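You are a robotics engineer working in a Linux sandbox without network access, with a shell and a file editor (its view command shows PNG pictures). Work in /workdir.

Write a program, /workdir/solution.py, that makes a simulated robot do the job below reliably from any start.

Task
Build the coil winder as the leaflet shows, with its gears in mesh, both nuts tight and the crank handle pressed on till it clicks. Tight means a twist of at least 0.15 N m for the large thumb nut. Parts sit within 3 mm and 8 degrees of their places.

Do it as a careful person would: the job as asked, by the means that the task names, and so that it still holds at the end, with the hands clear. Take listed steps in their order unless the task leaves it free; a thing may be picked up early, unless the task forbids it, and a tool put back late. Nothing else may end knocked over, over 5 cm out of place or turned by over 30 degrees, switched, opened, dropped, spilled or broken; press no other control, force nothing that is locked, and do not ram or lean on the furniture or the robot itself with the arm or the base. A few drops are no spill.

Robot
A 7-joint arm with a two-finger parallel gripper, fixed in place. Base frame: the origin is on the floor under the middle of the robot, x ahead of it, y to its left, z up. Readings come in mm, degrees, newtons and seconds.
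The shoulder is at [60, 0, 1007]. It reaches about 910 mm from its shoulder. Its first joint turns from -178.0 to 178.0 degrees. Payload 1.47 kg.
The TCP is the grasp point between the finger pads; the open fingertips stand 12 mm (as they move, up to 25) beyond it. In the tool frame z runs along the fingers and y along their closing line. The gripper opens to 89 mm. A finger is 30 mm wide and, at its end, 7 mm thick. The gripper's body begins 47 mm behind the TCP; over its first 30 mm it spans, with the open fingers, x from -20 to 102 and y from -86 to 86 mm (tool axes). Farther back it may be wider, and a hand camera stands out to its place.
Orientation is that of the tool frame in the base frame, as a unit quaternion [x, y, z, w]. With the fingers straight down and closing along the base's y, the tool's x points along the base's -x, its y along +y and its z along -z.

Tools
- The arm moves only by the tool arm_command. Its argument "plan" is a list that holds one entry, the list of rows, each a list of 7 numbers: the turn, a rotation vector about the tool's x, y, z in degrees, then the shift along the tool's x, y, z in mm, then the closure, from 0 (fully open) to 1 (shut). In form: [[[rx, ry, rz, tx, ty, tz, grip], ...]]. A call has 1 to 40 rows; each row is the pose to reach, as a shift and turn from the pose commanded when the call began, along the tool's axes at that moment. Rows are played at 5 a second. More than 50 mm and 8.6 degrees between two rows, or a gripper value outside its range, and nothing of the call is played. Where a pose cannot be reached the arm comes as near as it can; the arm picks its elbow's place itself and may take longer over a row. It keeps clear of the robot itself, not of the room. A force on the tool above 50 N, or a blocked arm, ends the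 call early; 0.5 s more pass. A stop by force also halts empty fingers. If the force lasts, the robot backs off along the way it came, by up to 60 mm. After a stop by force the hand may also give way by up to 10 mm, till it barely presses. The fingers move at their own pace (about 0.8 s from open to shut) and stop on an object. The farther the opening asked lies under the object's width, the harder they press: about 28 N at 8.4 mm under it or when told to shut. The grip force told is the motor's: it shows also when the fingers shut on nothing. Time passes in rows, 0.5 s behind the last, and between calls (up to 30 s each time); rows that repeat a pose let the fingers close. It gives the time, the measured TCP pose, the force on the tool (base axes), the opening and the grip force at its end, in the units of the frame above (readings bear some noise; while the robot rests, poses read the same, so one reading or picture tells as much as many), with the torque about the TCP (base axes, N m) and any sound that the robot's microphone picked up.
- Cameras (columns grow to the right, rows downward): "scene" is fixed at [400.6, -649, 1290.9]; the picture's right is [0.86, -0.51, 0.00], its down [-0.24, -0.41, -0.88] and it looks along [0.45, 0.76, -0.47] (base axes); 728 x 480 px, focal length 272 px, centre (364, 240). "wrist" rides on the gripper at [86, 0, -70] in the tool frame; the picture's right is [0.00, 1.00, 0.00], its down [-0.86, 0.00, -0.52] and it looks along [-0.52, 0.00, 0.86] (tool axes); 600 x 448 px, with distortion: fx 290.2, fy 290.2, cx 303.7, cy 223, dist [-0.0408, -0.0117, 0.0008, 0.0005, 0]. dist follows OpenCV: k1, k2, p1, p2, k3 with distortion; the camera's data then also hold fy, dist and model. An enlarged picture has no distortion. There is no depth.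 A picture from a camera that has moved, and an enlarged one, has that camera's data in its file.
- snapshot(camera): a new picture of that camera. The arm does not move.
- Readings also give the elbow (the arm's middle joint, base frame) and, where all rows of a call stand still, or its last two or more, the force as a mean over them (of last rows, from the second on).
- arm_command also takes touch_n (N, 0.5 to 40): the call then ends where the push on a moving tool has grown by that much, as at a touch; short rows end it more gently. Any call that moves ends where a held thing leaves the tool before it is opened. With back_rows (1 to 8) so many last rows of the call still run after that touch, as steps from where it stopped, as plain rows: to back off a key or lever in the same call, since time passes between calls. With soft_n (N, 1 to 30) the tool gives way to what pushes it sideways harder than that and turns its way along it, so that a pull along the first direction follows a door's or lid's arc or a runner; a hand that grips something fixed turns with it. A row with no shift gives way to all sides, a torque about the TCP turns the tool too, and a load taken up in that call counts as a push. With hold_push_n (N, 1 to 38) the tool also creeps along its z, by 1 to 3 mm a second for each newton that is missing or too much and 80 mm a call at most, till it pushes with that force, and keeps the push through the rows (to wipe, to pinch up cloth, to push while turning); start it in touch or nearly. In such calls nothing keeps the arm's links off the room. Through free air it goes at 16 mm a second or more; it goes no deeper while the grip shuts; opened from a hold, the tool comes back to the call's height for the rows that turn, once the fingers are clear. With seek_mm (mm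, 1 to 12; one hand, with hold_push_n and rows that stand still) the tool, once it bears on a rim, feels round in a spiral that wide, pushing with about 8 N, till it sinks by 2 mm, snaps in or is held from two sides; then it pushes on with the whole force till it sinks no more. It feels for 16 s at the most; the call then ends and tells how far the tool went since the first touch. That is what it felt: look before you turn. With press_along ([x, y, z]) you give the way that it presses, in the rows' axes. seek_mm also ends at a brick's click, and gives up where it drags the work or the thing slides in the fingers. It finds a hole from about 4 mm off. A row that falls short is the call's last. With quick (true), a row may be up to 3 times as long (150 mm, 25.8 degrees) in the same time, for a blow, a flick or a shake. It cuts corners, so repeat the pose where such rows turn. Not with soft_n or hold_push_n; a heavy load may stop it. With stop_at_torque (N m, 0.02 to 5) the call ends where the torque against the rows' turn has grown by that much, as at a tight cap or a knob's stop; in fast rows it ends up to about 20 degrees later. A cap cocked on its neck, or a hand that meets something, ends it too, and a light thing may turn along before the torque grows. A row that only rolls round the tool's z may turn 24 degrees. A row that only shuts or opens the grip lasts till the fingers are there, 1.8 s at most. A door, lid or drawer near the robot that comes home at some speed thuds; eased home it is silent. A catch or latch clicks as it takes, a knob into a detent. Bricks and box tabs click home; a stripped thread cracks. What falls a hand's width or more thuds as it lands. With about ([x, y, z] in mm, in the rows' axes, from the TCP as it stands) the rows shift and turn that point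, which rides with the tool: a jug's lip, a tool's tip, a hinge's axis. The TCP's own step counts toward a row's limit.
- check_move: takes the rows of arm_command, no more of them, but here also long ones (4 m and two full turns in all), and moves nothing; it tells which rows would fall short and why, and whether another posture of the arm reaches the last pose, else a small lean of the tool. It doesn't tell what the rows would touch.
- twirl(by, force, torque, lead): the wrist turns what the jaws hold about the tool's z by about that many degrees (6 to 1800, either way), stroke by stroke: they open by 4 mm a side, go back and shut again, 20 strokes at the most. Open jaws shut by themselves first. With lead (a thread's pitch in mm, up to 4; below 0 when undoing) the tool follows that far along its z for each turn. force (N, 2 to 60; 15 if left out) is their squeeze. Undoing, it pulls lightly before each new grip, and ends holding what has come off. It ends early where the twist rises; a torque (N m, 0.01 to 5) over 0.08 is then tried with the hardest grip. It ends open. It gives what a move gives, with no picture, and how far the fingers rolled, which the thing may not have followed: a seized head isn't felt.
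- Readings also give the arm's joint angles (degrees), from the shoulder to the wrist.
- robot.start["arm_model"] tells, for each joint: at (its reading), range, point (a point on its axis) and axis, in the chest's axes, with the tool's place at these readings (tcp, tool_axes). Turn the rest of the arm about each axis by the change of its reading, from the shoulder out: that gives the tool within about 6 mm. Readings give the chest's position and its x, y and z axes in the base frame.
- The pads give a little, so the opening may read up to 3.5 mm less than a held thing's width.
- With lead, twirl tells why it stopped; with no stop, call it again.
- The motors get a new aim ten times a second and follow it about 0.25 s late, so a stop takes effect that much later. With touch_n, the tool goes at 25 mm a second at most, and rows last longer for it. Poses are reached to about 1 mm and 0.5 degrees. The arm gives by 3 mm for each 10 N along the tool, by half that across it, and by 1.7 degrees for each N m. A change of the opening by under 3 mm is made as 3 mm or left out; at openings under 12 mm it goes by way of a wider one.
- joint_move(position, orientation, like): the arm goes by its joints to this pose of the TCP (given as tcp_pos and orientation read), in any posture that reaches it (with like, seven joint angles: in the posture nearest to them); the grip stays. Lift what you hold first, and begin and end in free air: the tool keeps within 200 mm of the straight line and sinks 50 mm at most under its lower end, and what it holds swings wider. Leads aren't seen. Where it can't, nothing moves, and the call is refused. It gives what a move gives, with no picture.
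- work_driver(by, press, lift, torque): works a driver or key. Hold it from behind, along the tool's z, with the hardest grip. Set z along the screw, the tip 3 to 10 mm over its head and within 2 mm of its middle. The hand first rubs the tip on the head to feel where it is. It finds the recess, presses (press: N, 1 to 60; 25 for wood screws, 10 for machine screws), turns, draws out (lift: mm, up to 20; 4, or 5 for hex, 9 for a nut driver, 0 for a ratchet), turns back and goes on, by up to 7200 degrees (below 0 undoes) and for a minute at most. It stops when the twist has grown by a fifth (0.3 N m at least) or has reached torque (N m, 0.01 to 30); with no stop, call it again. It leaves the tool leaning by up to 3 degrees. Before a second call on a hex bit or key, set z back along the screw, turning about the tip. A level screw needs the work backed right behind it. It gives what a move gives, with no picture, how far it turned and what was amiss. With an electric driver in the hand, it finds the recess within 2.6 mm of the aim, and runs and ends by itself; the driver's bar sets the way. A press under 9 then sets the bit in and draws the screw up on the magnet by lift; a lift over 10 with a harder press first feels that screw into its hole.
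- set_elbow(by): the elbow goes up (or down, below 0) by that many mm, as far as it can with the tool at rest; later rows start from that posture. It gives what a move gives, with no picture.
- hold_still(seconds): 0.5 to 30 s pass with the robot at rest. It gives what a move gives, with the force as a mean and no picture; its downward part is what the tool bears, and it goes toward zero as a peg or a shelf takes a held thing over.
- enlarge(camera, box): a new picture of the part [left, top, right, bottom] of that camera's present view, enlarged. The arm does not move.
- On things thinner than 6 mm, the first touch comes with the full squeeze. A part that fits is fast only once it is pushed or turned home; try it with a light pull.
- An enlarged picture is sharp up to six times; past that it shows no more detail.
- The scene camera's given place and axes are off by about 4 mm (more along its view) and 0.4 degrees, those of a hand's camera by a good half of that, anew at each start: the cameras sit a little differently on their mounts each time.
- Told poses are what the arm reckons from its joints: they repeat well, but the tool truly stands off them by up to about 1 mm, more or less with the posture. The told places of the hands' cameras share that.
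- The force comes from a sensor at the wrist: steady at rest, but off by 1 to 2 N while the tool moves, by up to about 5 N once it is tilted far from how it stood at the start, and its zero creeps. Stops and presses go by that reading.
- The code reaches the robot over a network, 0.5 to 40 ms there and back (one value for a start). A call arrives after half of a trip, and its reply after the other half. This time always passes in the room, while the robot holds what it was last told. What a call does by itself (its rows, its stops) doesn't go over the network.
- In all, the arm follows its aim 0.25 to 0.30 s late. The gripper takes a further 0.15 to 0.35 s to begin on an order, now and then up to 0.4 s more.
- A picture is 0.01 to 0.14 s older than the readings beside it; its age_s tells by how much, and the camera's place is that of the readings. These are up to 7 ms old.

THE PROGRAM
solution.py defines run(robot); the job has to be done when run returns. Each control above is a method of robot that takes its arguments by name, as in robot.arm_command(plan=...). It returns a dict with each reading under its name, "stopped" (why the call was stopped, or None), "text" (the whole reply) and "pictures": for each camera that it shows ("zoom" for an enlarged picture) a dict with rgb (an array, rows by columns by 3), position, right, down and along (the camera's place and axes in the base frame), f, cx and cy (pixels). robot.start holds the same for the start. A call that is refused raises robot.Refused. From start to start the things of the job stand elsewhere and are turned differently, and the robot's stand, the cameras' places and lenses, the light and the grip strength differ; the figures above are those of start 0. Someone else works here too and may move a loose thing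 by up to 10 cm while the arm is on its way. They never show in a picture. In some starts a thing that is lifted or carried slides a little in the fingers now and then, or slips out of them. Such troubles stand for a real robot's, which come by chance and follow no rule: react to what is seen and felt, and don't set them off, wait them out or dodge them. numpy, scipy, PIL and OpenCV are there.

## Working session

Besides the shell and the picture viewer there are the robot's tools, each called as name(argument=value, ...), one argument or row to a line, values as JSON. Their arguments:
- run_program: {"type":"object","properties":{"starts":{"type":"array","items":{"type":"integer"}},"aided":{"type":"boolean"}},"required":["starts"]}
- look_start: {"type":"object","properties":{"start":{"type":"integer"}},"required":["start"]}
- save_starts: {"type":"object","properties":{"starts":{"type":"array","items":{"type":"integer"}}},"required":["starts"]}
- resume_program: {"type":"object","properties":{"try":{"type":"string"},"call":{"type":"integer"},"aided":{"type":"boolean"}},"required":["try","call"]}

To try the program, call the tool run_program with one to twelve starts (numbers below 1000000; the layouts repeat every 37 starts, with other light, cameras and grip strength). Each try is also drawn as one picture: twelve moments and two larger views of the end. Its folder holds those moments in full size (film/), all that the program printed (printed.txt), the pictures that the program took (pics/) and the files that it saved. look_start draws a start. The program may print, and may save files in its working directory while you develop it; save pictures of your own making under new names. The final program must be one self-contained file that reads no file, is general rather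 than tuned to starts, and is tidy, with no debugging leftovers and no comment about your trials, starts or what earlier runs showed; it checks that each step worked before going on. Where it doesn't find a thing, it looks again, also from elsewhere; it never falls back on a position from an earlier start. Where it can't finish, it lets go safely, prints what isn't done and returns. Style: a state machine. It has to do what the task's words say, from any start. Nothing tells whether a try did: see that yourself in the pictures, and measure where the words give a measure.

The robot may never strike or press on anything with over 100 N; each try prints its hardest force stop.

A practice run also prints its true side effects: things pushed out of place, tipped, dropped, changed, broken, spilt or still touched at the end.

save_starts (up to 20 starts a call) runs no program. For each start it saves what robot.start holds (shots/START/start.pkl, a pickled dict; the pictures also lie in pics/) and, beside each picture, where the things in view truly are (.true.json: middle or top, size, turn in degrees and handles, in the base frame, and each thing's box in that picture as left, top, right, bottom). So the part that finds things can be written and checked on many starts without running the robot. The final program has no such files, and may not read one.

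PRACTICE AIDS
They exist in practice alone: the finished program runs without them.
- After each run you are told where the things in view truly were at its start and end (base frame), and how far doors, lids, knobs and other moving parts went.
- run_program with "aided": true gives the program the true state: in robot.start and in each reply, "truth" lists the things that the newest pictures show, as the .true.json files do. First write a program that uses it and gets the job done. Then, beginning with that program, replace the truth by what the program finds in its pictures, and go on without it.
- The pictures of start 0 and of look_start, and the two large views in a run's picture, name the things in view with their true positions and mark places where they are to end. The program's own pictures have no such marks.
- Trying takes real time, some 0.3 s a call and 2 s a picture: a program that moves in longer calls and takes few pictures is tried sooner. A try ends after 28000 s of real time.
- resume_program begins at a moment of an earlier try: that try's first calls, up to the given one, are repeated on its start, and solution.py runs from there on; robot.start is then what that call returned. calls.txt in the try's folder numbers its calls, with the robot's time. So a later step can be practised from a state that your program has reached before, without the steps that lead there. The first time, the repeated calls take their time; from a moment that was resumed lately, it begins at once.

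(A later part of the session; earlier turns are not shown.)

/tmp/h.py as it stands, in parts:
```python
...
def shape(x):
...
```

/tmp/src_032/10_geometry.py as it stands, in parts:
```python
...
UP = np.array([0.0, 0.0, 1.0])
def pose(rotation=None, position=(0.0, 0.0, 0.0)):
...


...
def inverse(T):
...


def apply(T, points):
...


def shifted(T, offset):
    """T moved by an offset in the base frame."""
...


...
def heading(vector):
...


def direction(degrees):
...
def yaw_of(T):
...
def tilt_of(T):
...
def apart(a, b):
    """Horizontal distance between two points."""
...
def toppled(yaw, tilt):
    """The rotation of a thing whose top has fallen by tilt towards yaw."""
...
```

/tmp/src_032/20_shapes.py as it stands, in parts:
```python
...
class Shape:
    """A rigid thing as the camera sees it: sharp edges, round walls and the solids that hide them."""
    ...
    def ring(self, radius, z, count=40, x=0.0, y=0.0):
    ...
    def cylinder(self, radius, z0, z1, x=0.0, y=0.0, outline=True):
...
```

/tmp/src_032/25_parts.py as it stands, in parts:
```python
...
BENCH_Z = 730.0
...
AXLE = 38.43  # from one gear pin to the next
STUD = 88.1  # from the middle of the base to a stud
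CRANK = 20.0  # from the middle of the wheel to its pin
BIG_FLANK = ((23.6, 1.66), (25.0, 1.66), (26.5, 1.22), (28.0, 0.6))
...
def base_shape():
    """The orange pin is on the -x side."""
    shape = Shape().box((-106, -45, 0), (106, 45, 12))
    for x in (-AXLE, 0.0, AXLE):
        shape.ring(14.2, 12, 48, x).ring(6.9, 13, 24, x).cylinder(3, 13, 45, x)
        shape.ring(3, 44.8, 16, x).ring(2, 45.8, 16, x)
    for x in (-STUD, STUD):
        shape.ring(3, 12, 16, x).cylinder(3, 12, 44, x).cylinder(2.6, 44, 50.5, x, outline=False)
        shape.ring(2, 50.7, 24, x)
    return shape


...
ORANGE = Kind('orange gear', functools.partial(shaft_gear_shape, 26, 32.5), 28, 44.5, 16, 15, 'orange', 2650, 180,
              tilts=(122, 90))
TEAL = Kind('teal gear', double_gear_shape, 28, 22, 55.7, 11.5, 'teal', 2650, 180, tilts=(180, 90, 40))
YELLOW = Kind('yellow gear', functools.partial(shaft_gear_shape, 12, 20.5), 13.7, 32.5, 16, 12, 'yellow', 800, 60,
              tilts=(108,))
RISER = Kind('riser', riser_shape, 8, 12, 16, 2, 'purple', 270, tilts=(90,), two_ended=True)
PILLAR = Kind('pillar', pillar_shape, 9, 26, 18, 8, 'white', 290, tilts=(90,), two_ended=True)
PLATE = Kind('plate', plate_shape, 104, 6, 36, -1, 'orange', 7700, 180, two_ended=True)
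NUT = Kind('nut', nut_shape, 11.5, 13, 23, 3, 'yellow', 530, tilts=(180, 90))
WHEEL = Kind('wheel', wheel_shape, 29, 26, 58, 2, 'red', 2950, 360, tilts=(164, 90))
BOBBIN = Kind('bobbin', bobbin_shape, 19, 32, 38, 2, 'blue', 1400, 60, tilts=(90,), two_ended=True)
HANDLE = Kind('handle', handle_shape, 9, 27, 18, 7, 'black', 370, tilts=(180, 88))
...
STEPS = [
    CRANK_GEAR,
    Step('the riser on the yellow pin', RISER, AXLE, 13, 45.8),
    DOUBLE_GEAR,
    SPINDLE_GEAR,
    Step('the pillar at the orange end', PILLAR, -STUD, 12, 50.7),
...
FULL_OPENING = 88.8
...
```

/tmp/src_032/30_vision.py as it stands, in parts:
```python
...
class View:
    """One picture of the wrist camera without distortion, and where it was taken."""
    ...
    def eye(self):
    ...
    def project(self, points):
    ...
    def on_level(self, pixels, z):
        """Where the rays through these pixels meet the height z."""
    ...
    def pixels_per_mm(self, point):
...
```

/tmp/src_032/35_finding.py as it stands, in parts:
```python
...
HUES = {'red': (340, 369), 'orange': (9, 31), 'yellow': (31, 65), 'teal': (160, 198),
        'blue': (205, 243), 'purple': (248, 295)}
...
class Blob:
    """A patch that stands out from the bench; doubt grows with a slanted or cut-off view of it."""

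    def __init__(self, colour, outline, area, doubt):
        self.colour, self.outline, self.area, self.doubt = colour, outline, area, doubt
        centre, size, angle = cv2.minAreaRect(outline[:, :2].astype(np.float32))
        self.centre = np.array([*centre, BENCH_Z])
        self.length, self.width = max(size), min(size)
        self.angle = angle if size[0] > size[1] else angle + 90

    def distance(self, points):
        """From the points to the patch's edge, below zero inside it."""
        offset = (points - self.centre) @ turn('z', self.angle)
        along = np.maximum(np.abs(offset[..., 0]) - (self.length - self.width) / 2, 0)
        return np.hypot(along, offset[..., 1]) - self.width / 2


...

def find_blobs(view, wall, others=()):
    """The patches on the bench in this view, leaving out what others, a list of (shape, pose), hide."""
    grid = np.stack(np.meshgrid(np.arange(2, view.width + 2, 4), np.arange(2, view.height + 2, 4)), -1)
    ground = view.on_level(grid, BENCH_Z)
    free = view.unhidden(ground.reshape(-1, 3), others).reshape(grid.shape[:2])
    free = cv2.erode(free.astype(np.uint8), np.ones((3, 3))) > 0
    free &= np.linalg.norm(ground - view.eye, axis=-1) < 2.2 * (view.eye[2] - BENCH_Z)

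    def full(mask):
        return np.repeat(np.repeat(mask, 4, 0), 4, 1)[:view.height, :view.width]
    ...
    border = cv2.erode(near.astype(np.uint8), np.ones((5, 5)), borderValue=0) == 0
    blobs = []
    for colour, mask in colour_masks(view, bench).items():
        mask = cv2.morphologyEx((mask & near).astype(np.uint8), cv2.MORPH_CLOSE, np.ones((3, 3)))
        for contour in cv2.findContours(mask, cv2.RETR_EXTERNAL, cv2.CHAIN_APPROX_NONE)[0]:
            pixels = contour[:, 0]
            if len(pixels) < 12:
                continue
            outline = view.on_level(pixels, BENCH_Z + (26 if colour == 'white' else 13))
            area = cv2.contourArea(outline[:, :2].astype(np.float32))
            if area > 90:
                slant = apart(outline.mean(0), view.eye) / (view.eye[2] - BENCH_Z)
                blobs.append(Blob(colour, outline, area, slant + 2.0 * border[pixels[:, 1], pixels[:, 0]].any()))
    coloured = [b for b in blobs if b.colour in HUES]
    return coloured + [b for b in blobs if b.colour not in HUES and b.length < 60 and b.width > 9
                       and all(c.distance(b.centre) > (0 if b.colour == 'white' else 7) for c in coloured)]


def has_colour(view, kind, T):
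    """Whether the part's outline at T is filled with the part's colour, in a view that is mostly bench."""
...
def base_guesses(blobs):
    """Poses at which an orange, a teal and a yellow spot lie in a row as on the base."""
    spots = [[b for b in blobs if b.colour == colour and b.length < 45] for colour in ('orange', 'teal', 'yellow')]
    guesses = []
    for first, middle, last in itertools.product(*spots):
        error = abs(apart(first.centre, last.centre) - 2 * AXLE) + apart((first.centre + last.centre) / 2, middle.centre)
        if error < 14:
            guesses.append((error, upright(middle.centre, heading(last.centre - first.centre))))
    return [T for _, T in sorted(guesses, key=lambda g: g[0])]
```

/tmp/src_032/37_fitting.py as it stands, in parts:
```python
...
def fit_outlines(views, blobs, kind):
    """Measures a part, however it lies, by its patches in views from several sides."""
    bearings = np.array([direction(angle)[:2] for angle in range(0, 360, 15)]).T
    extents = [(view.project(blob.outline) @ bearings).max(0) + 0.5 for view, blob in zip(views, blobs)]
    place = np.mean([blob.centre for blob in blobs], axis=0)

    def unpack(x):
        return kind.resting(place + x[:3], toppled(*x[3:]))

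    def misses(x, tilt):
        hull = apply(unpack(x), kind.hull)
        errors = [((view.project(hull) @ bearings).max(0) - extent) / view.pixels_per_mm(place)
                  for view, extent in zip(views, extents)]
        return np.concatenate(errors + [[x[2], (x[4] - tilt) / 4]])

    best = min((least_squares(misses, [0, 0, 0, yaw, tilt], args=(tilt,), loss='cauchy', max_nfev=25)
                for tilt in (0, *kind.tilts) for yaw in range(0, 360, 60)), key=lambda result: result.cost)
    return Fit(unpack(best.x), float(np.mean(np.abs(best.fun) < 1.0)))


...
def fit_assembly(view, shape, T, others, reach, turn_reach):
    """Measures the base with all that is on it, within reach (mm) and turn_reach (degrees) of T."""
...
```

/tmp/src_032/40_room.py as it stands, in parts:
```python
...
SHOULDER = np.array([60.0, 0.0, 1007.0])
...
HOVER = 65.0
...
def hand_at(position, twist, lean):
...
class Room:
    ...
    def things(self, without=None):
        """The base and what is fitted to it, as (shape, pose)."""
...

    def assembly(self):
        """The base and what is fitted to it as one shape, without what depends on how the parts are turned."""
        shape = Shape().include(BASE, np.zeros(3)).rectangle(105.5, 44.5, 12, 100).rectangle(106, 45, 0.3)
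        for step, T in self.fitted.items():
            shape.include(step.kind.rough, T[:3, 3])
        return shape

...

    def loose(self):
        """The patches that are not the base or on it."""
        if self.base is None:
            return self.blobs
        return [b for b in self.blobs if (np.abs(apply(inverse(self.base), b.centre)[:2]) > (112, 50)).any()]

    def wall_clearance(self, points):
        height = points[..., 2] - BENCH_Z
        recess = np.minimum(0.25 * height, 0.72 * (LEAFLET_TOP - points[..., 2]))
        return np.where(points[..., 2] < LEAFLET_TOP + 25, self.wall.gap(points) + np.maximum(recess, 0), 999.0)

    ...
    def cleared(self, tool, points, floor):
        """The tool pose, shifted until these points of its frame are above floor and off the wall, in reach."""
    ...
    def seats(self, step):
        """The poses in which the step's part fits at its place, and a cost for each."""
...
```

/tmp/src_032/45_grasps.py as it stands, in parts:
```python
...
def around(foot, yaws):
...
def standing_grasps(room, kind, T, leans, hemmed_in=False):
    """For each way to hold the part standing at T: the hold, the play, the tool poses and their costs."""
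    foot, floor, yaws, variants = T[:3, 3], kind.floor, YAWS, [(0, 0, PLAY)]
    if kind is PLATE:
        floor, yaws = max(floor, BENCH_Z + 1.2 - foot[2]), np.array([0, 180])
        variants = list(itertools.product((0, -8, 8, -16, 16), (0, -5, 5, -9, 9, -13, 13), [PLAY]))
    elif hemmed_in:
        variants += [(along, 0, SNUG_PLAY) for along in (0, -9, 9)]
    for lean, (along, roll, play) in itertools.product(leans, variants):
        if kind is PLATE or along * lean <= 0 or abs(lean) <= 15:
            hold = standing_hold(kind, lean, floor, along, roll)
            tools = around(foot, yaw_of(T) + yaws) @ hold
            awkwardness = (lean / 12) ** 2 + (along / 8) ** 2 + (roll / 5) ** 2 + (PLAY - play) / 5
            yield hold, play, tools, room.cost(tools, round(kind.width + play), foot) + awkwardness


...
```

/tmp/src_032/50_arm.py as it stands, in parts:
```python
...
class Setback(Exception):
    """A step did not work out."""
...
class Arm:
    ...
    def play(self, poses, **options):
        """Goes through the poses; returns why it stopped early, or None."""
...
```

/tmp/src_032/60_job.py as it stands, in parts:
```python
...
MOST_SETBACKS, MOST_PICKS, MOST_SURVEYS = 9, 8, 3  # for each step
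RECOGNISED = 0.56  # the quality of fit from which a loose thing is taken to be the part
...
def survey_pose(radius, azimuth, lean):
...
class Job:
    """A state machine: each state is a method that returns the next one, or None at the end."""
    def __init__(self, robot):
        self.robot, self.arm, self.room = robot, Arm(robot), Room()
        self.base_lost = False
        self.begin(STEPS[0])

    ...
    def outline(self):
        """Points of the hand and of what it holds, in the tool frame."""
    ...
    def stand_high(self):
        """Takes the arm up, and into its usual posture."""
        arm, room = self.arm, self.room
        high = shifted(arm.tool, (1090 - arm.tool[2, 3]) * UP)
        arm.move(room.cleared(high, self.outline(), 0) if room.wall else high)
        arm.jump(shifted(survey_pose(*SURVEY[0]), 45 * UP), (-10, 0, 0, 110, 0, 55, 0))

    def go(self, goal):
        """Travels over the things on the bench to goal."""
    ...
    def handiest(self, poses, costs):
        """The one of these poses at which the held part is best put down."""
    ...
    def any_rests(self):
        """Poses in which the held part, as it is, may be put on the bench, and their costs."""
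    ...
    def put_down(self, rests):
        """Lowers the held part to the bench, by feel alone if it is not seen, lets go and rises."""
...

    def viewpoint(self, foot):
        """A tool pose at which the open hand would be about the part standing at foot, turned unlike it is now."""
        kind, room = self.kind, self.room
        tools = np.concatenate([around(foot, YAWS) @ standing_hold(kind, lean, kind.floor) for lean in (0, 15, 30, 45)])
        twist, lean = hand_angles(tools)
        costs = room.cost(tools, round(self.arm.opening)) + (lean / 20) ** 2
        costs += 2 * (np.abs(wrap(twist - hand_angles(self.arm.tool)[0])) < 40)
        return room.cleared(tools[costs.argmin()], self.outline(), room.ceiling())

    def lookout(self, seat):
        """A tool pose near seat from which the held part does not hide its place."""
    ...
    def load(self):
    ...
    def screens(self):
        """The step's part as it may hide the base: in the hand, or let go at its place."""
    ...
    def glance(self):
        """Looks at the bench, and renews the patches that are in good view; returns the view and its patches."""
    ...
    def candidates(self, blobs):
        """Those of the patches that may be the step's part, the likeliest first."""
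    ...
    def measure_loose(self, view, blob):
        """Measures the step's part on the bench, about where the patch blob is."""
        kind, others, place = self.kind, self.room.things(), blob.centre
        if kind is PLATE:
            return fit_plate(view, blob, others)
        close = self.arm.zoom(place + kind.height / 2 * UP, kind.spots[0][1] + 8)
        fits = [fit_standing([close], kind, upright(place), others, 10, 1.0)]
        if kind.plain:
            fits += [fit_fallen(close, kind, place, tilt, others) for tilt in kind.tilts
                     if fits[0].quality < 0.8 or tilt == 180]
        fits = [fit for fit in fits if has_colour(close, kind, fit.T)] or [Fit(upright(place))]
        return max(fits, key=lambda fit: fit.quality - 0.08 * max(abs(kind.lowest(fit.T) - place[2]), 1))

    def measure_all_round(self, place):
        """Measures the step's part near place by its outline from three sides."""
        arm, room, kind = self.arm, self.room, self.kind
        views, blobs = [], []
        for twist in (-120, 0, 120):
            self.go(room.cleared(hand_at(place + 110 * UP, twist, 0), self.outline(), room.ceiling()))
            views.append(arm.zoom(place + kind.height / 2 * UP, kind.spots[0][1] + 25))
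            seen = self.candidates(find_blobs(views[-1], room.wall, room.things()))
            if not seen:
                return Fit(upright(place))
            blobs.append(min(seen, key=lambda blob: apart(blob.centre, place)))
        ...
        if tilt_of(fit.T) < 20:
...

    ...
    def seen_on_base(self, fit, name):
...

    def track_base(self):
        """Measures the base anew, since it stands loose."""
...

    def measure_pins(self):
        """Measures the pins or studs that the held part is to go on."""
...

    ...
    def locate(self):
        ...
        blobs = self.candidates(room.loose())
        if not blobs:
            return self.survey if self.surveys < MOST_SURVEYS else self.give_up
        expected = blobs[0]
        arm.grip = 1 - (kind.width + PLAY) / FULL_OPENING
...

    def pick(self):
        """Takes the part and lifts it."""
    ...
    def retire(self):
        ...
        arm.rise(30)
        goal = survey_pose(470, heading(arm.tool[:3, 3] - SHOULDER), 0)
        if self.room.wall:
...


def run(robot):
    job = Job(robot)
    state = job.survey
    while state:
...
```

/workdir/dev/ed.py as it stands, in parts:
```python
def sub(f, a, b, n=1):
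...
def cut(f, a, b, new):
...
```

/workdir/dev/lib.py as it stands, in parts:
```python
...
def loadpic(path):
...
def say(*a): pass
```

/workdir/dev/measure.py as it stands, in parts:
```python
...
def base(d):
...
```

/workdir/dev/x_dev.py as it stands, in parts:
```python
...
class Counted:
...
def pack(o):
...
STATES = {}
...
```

```bash
cd /workdir; cat > /tmp/e.py <<'E'
exec(open('/workdir/dev/ed.py').read())
J='/workdir/src/60_job.py'; F='/workdir/src/35_finding.py'; T='/workdir/src/37_fitting.py'; R='/workdir/src/40_room.py'; G='/workdir/src/45_grasps.py'
sub(F,'''    """A patch that stands out from the bench; doubt grows with a slanted or cut-off view of it."""

    def __init__(self, colour, outline, area, doubt):''','''    """A patch that stands out from the surface at level; doubt grows with a slanted or cut-off view of it."""

    def __init__(self, colour, outline, area, doubt, level):''')
sub(F,'np.array([*centre, BENCH_Z])','np.array([*centre, level])')
sub(F,'''def find_blobs(view, wall, others=()):
    """The patches on the bench in this view, leaving out what others, a list of (shape, pose), hide."""''','''def find_blobs(view, wall, others=(), level=BENCH_Z):
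    """The patches in this view, taken to lie on level, leaving out what others, a list of (shape, pose), hide."""''')
sub(F,"view.on_level(pixels, BENCH_Z + (26","view.on_level(pixels, level + (26")
sub(F,'''                slant = apart(outline.mean(0), view.eye) / (view.eye[2] - BENCH_Z)
                blobs.append(Blob(colour, outline, area, slant + 2.0 * border[pixels[:, 1], pixels[:, 0]].any()))''',
'''                slant = apart(outline.mean(0), view.eye) / (view.eye[2] - level)
                cut_off = border[pixels[:, 1], pixels[:, 0]].any()
                blobs.append(Blob(colour, outline, area, slant + 2.0 * cut_off, level))''')
sub(F,"for colour in ('orange', 'teal', 'yellow')]","for colour in SPOTS]")
sub('/workdir/src/25_parts.py',"CRANK = 20.0 ","SPOTS = {'orange': -AXLE, 'teal': 0.0, 'yellow': AXLE}  # the coloured spot about each pin\nCRANK = 20.0 ")
sub('/workdir/src/25_parts.py',"    for x in (-AXLE, 0.0, AXLE):\n        shape.ring(14.2","    for x in SPOTS.values():\n        shape.ring(14.2")
sub('/workdir/src/25_parts.py','''    """The orange pin is on the -x side."""\n''','')
cut(T,"    place = np.mean([blob.centre","    best = min((least_squares",'''    rays = [blob.outline.mean(0) - view.eye for view, blob in zip(views, blobs)]
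    across = [np.eye(3) - np.outer(ray, ray) / (ray @ ray) for ray in rays]
    middle = np.linalg.solve(sum(across), sum(A @ view.eye for A, view in zip(across, views)))

    def unpack(x):
        return pose(toppled(*x[3:]), middle + x[:3]) @ pose(None, -kind.height / 2 * UP)

    def misses(x, tilt):
        hull = apply(unpack(x), kind.hull)
        errors = [((view.project(hull) @ bearings).max(0) - extent) / view.pixels_per_mm(middle)
                  for view, extent in zip(views, extents)]
        return np.concatenate(errors + [[hull[:, 2].min() - BENCH_Z, (x[4] - tilt) / 4]])

''')
sub(R,'''    def assembly(self):''','''    def alike(self, kind):
        """What has the colour of this kind among the base's spots and fitted parts, as (shape, pose)."""
        spots = [(Shape().cylinder(15, 12, 13, x), self.base) for colour, x in SPOTS.items() if colour == kind.colour]
        return spots + [(step.kind.shape, self.base @ T) for step, T in self.fitted.items()
                        if step.kind.colour == kind.colour]

    def levels(self):
        """The heights of the base's top and, once it is fitted, of the plate's."""
        return [BENCH_Z + 12] + [BENCH_Z + step.seat + PLATE.height for step in self.fitted if step.kind is PLATE]

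    def assembly(self):''')
cut(R,'    def loose(self):','    def wall_clearance','''    def over_base(self, point):
        return self.base is not None and (np.abs(apply(inverse(self.base), point)[:2]) < (112, 50)).all()

    def loose(self):
        """The patches that are not the base or on it."""
        return [blob for blob in self.blobs if not self.over_base(blob.centre)]

''')
sub(G,"tools = around(foot, yaw_of(T) + yaws) @ hold","tools = T @ around((0, 0, 0), yaws) @ hold")
sub(J,'has_colour(close, kind, fit.T)','has_colour(view, kind, fit.T)')
sub(J,"find_blobs(views[-1], room.wall, room.things()))","find_blobs(views[-1], room.wall, room.alike(kind), place[2]))")
sub(J,'''    def viewpoint(self, foot):''','''    def overlook_base(self):
        """Goes high over the base, to another place each time."""
        middle, turns = self.room.base[:3, 3], self.setbacks + self.surveys
        back = (60 + 10 * (turns % 4)) * direction(heading(middle - SHOULDER) + (0, 40, -40)[turns % 3])
        self.go(self.room.cleared(hand_at(middle + 220 * UP - back, 0, 20), self.outline(), 0))

    def viewpoint(self, foot):''')
cut(J,'''        arm, room = self.arm, self.room
        middle = room.base[:3, 3]
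        tool = hand_at(middle + 220''','''        self.base_lost = False
        return self.recover''','''        self.overlook_base()
        self.track_base(120, 40)
''')
cut(J,'    def track_base(self):','    def measure_pins','''    def track_base(self, reach=8, turn_reach=3):
        """Measures the base anew, since it stands loose; returns the view."""
        room, view = self.room, self.arm.view()
        fit = fit_assembly(view, room.assembly(), room.base, self.screens(), reach, turn_reach)
        room.base = self.seen_on_base(fit, 'base')
        return view

''')
sub(J,'''        if not blobs:
            return self.survey if self.surveys < MOST_SURVEYS else self.give_up
        expected''','''        if not blobs:
            return self.give_up if self.surveys >= MOST_SURVEYS else self.search_base if self.picks else self.survey
        expected''')
sub(J,'''    def pick(self):''','''    def search_base(self):
        """Looks whether the part has fallen onto the base, and measures it there."""
        room, kind = self.room, self.kind
        self.overlook_base()
        view = self.track_base()
        blobs = [blob for level in room.levels() for blob in find_blobs(view, room.wall, room.alike(kind), level)
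                 if room.over_base(blob.centre)]
        for blob in self.candidates(blobs)[:4]:
            self.go(self.viewpoint(blob.centre + HOVER * UP))
            fit = self.measure_loose(self.arm.view(), blob)
            if fit.quality < RECOGNISED and kind.colour in HUES and kind is not PLATE:
                fit = self.measure_all_round(blob.centre)
            if fit.quality >= RECOGNISED:
                self.part = fit.T
                return self.pick
        return self.survey

    def pick(self):''')
cut(J,'''        goal = survey_pose(470, heading''','''

def run(''','''        if self.room.base is not None:
            self.overlook_base()
''')
E
python3 /tmp/e.py; sed -n '/def refind_base/,/def next_step/p;/def retire/,$p' src/60_job.py
cat > dev/x_base.py <<'E'
import random
NAMES = {ORANGE: 'crank gear', TEAL: 'double gear', YELLOW: 'spindle gear', RISER: 'riser', PILLAR: 'pillar', PLATE: 'top plate', NUT: 'thumb nut', WHEEL: 'hand wheel', BOBBIN: 'bobbin', HANDLE: 'crank handle'}
def true_part(job, near):
    c = [x for x in job.robot.last.get('truth') or [] if NAMES[job.kind] in x['name']]
    x = min(c, key=lambda x: apart(x['centre'], near), default=None)
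    return x and (apply(inverse(job.room.base), x['centre']).round().tolist(), x['tilt'])
DROPS = 2
class Tester(Job):
    def next_step(self):
        if not hasattr(self, 'rng'):
            self.rng = random.Random(int(self.room.base[0, 3] * 1000)); self.skipped = [STEPS[8]]; self.k0 = self.rng.choice((0, 1, 3, 4, 7, 7, 9))
        left = [s for s in STEPS if s not in self.room.fitted and s not in self.skipped]
        if not left: return self.retire
        self.begin(left[0]); self.dropped = 0; self.drops = 0 if STEPS.index(self.step) >= self.k0 and self.kind is not PLATE else DROPS
        return self.locate
    def pick(self):
        if self.dropped:
            say('PART', self.kind.name, apply(inverse(self.room.base), self.kind.middle(self.part)).round(), round(tilt_of(self.part)), 'true', true_part(self, self.kind.middle(self.part)))
        return Job.pick(self)
    def aim(self):
        arm, room, rng = self.arm, self.room, self.rng
        if self.dropped:
            say('RESULT ok', self.kind.name, self.fell, 'setbacks', self.setbacks, 'secs', round(self.robot.t - self.dropped)); self.dropped = 0
        if self.drops >= DROPS:
            if self.kind in (NUT, HANDLE):
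                self.put_down(self.any_rests()); self.glance(); self.skipped.append(self.step)
                return self.next_step
            return Job.aim(self)
        self.drops += 1
        self.seat = seat = self.handiest(*room.seats(self.step)); self.hold, self.looks = inverse(self.held), 1
        tool = self.lookout(seat)
        spot = apply(room.base, (np.clip(self.step.x + rng.uniform(-60, 60), -100, 100), rng.uniform(-42, 42), 0))
        tool = room.cleared(shifted(tool, (spot - (tool @ self.held)[:3, 3]) * (1, 1, 0)), self.outline(), 0)
        self.go(tool)
        arm.grip = 1 - (self.grasp.opening) / FULL_OPENING
        d = direction(rng.uniform(0, 360))
        arm.play([shifted(tool, d * k) for k in (0, 0, 3, 7, 12, 15, 15)])
        self.robot.hold_still(seconds=2); arm.view(); self.robot.hold_still(seconds=.5)
        self.held = None; self.dropped = self.robot.t; self.picks = 1; self.setbacks = self.surveys = 0; self.drop_at = spot; self.fell = true_part(self, spot)
        say('DROPPED', self.kind.name, apply(inverse(room.base), spot).round(), self.fell)
        raise Setback('.')
    def give_up(self):
        say('RESULT FAILED', self.kind.name, getattr(self, 'fell', None), 'setbacks', self.setbacks, 'dropped', self.dropped, true_part(self, getattr(self, 'drop_at', (0, 0))))
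        return Job.give_up(self)
def begin(robot):
    global LOG, JOB
    LOG = open('log.txt', 'w'); r = Counted(robot); job = JOB = Tester(r)
    return r, job, job.survey
def mark(r, job, state): 
    say(f'== call {r.n} t={r.t} {state.__name__} {job.step.name}')
    STATES[r.n] = dict(job=pack({k: v for k, v in job.__dict__.items() if k not in ('arm', 'robot', 'rng')}), correction=pack(job.arm.correction), grip=job.arm.grip, n=r.n, state=state.__name__)
def print(*a): pass
E
cat > /tmp/a.py <<'E'
exec(open('/workdir/dev/lib.py').read())
from multiprocessing import Pool
rows=[r for r in pickle.load(open('/tmp/recog.pkl','rb')) if r['q']>0.44 and r['kind']!='top']
K=dict(pillar=PILLAR,handle=HANDLE,nut=NUT,orange=ORANGE,teal=TEAL,yellow=YELLOW,riser=RISER,wheel=WHEEL,bobbin=BOBBIN)
def one(r):
    rec=pickle.load(open(f"/workdir/runs/{r['run']}/fits.pkl",'rb'))[r['n']]; v=rec['views'][0]
    for j in sorted(glob.glob(f"/workdir/runs/{r['run']}/pics/*wrist.json")):
        d=json.load(open(j))
        if np.abs(np.array(d['position'])-v['told'][:3,3]).max()<.7:
            w=View(loadpic(j[:-5]+'.png'),np.eye(4),v['opening']); w.camera=v['camera']
            return dict(r,has=has_colour(w,K[r['kind']],rec['T']))
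with Pool(2) as p: rows=[r for r in p.map(one,rows) if r]
print(len(rows))
for r in rows:
    if not r['has']: print(*r.values())
E
python3 /tmp/a.py; dev/build.sh dev/x_dev.py dev/x_base.py
```

```text
    def refind_base(self):
        """Looks for the base from high up, after it has been moved."""
        self.overlook_base()
        self.track_base(120, 40)
        self.base_lost = False
        return self.recover

    def next_step(self):
    def retire(self):
        """Takes the hand well clear of the work."""
        arm = self.arm
        arm.open_to(arm.opening + 6)
        self.held = None
        arm.rise(30)
        if self.room.base is not None:
            self.overlook_base()


def run(robot):
    job = Job(robot)
    state = job.survey
    while state:
        state = job.advance(state)
956
025_start19 612 handle 0.45 175 85.9 rejected False
027_start47 494 handle 0.59 153 90.7 failed False
027_start49 520 handle 0.49 132 180.0 rejected False
028_start13 173 pillar 0.76 90 90.8 failed False
029_start39 139 pillar 0.58 85 89.9 failed False
029_start39 146 pillar 0.48 89 90.0 rejected False
029_start39 149 pillar 0.48 95 91.2 rejected False
029_start40 153 pillar 0.62 86 91.3 failed False
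029_start40 160 pillar 0.64 90 91.5 failed False
031_start93 145 pillar 0.6 83 86.6 failed False
031_start93 173 pillar 0.47 107 88.3 rejected False
031_start93 308 nut 0.51 160 91.3 rejected False
2207 solution.py
```

```bash
cd /workdir && ls && ls runs | tail -5 && wc -l src/*.py && cat dev/build.sh && cat dev/x_base.py
```

```text
__pycache__
dev
keep
pics
runs
shots
solution.py
src
start0
032_start119
032_start120
032_start121
032_start122
032_start123
   10 src/00_head.py
   99 src/10_geometry.py
  115 src/20_shapes.py
  217 src/25_parts.py
  157 src/30_vision.py
  140 src/35_finding.py
  182 src/37_fitting.py
  181 src/40_room.py
  232 src/45_grasps.py
  139 src/50_arm.py
  574 src/60_job.py
 2046 total
#!/bin/bash
# build.sh [extra.py ...]: concatenates src into solution.py (extras are appended and may override run)
cd /workdir
python3 - "$@" <<'P'
import sys,glob
fs=sorted(glob.glob('src/*.py'))+sys.argv[1:]
parts=[open(f).read().strip('\n') for f in fs]
open('solution.py','w').write('\n\n\n'.join(parts)+'\n')
P
python3 -m py_compile solution.py && wc -l solution.py
import random
NAMES = {ORANGE: 'crank gear', TEAL: 'double gear', YELLOW: 'spindle gear', RISER: 'riser', PILLAR: 'pillar', PLATE: 'top plate', NUT: 'thumb nut', WHEEL: 'hand wheel', BOBBIN: 'bobbin', HANDLE: 'crank handle'}
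def true_part(job, near):
    c = [x for x in job.robot.last.get('truth') or [] if NAMES[job.kind] in x['name']]
    x = min(c, key=lambda x: apart(x['centre'], near), default=None)
    return x and (apply(inverse(job.room.base), x['centre']).round().tolist(), x['tilt'])
DROPS = 2
class Tester(Job):
    def next_step(self):
        if not hasattr(self, 'rng'):
            self.rng = random.Random(int(self.room.base[0, 3] * 1000)); self.skipped = [STEPS[8]]; self.k0 = self.rng.choice((0, 1, 3, 4, 7, 7, 9))
        left = [s for s in STEPS if s not in self.room.fitted and s not in self.skipped]
        if not left: return self.retire
        self.begin(left[0]); self.dropped = 0; self.drops = 0 if STEPS.index(self.step) >= self.k0 and self.kind is not PLATE else DROPS
        return self.locate
    def pick(self):
        if self.dropped:
            say('PART', self.kind.name, apply(inverse(self.room.base), self.kind.middle(self.part)).round(), round(tilt_of(self.part)), 'true', true_part(self, self.kind.middle(self.part)))
        return Job.pick(self)
    def aim(self):
        arm, room, rng = self.arm, self.room, self.rng
        if self.dropped:
            say('RESULT ok', self.kind.name, self.fell, 'setbacks', self.setbacks, 'secs', round(self.robot.t - self.dropped)); self.dropped = 0
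        if self.drops >= DROPS:
            if self.kind in (NUT, HANDLE):
                self.put_down(self.any_rests()); self.glance(); self.skipped.append(self.step)
                return self.next_step
            return Job.aim(self)
        self.drops += 1
        self.seat = seat = self.handiest(*room.seats(self.step)); self.hold, self.looks = inverse(self.held), 1
        tool = self.lookout(seat)
        spot = apply(room.base, (np.clip(self.step.x + rng.uniform(-60, 60), -100, 100), rng.uniform(-42, 42), 0))
        tool = room.cleared(shifted(tool, (spot - (tool @ self.held)[:3, 3]) * (1, 1, 0)), self.outline(), 0)
        self.go(tool)
        arm.grip = 1 - (self.grasp.opening) / FULL_OPENING
        d = direction(rng.uniform(0, 360))
        arm.play([shifted(tool, d * k) for k in (0, 0, 3, 7, 12, 15, 15)])
        self.robot.hold_still(seconds=2); arm.view(); self.robot.hold_still(seconds=.5)
        self.held = None; self.dropped = self.robot.t; self.picks = 1; self.setbacks = self.surveys = 0; self.drop_at = spot; self.fell = true_part(self, spot)
        say('DROPPED', self.kind.name, apply(inverse(room.base), spot).round(), self.fell)
        raise Setback('.')
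    def give_up(self):
        say('RESULT FAILED', self.kind.name, getattr(self, 'fell', None), 'setbacks', self.setbacks, 'dropped', self.dropped, true_part(self, getattr(self, 'drop_at', (0, 0))))
        return Job.give_up(self)
def begin(robot):
    global LOG, JOB
    LOG = open('log.txt', 'w'); r = Counted(robot); job = JOB = Tester(r)
    return r, job, job.survey
def mark(r, job, state): 
    say(f'== call {r.n} t={r.t} {state.__name__} {job.step.name}')
    STATES[r.n] = dict(job=pack({k: v for k, v in job.__dict__.items() if k not in ('arm', 'robot', 'rng')}), correction=pack(job.arm.correction), grip=job.arm.grip, n=r.n, state=state.__name__)
def print(*a): pass
```

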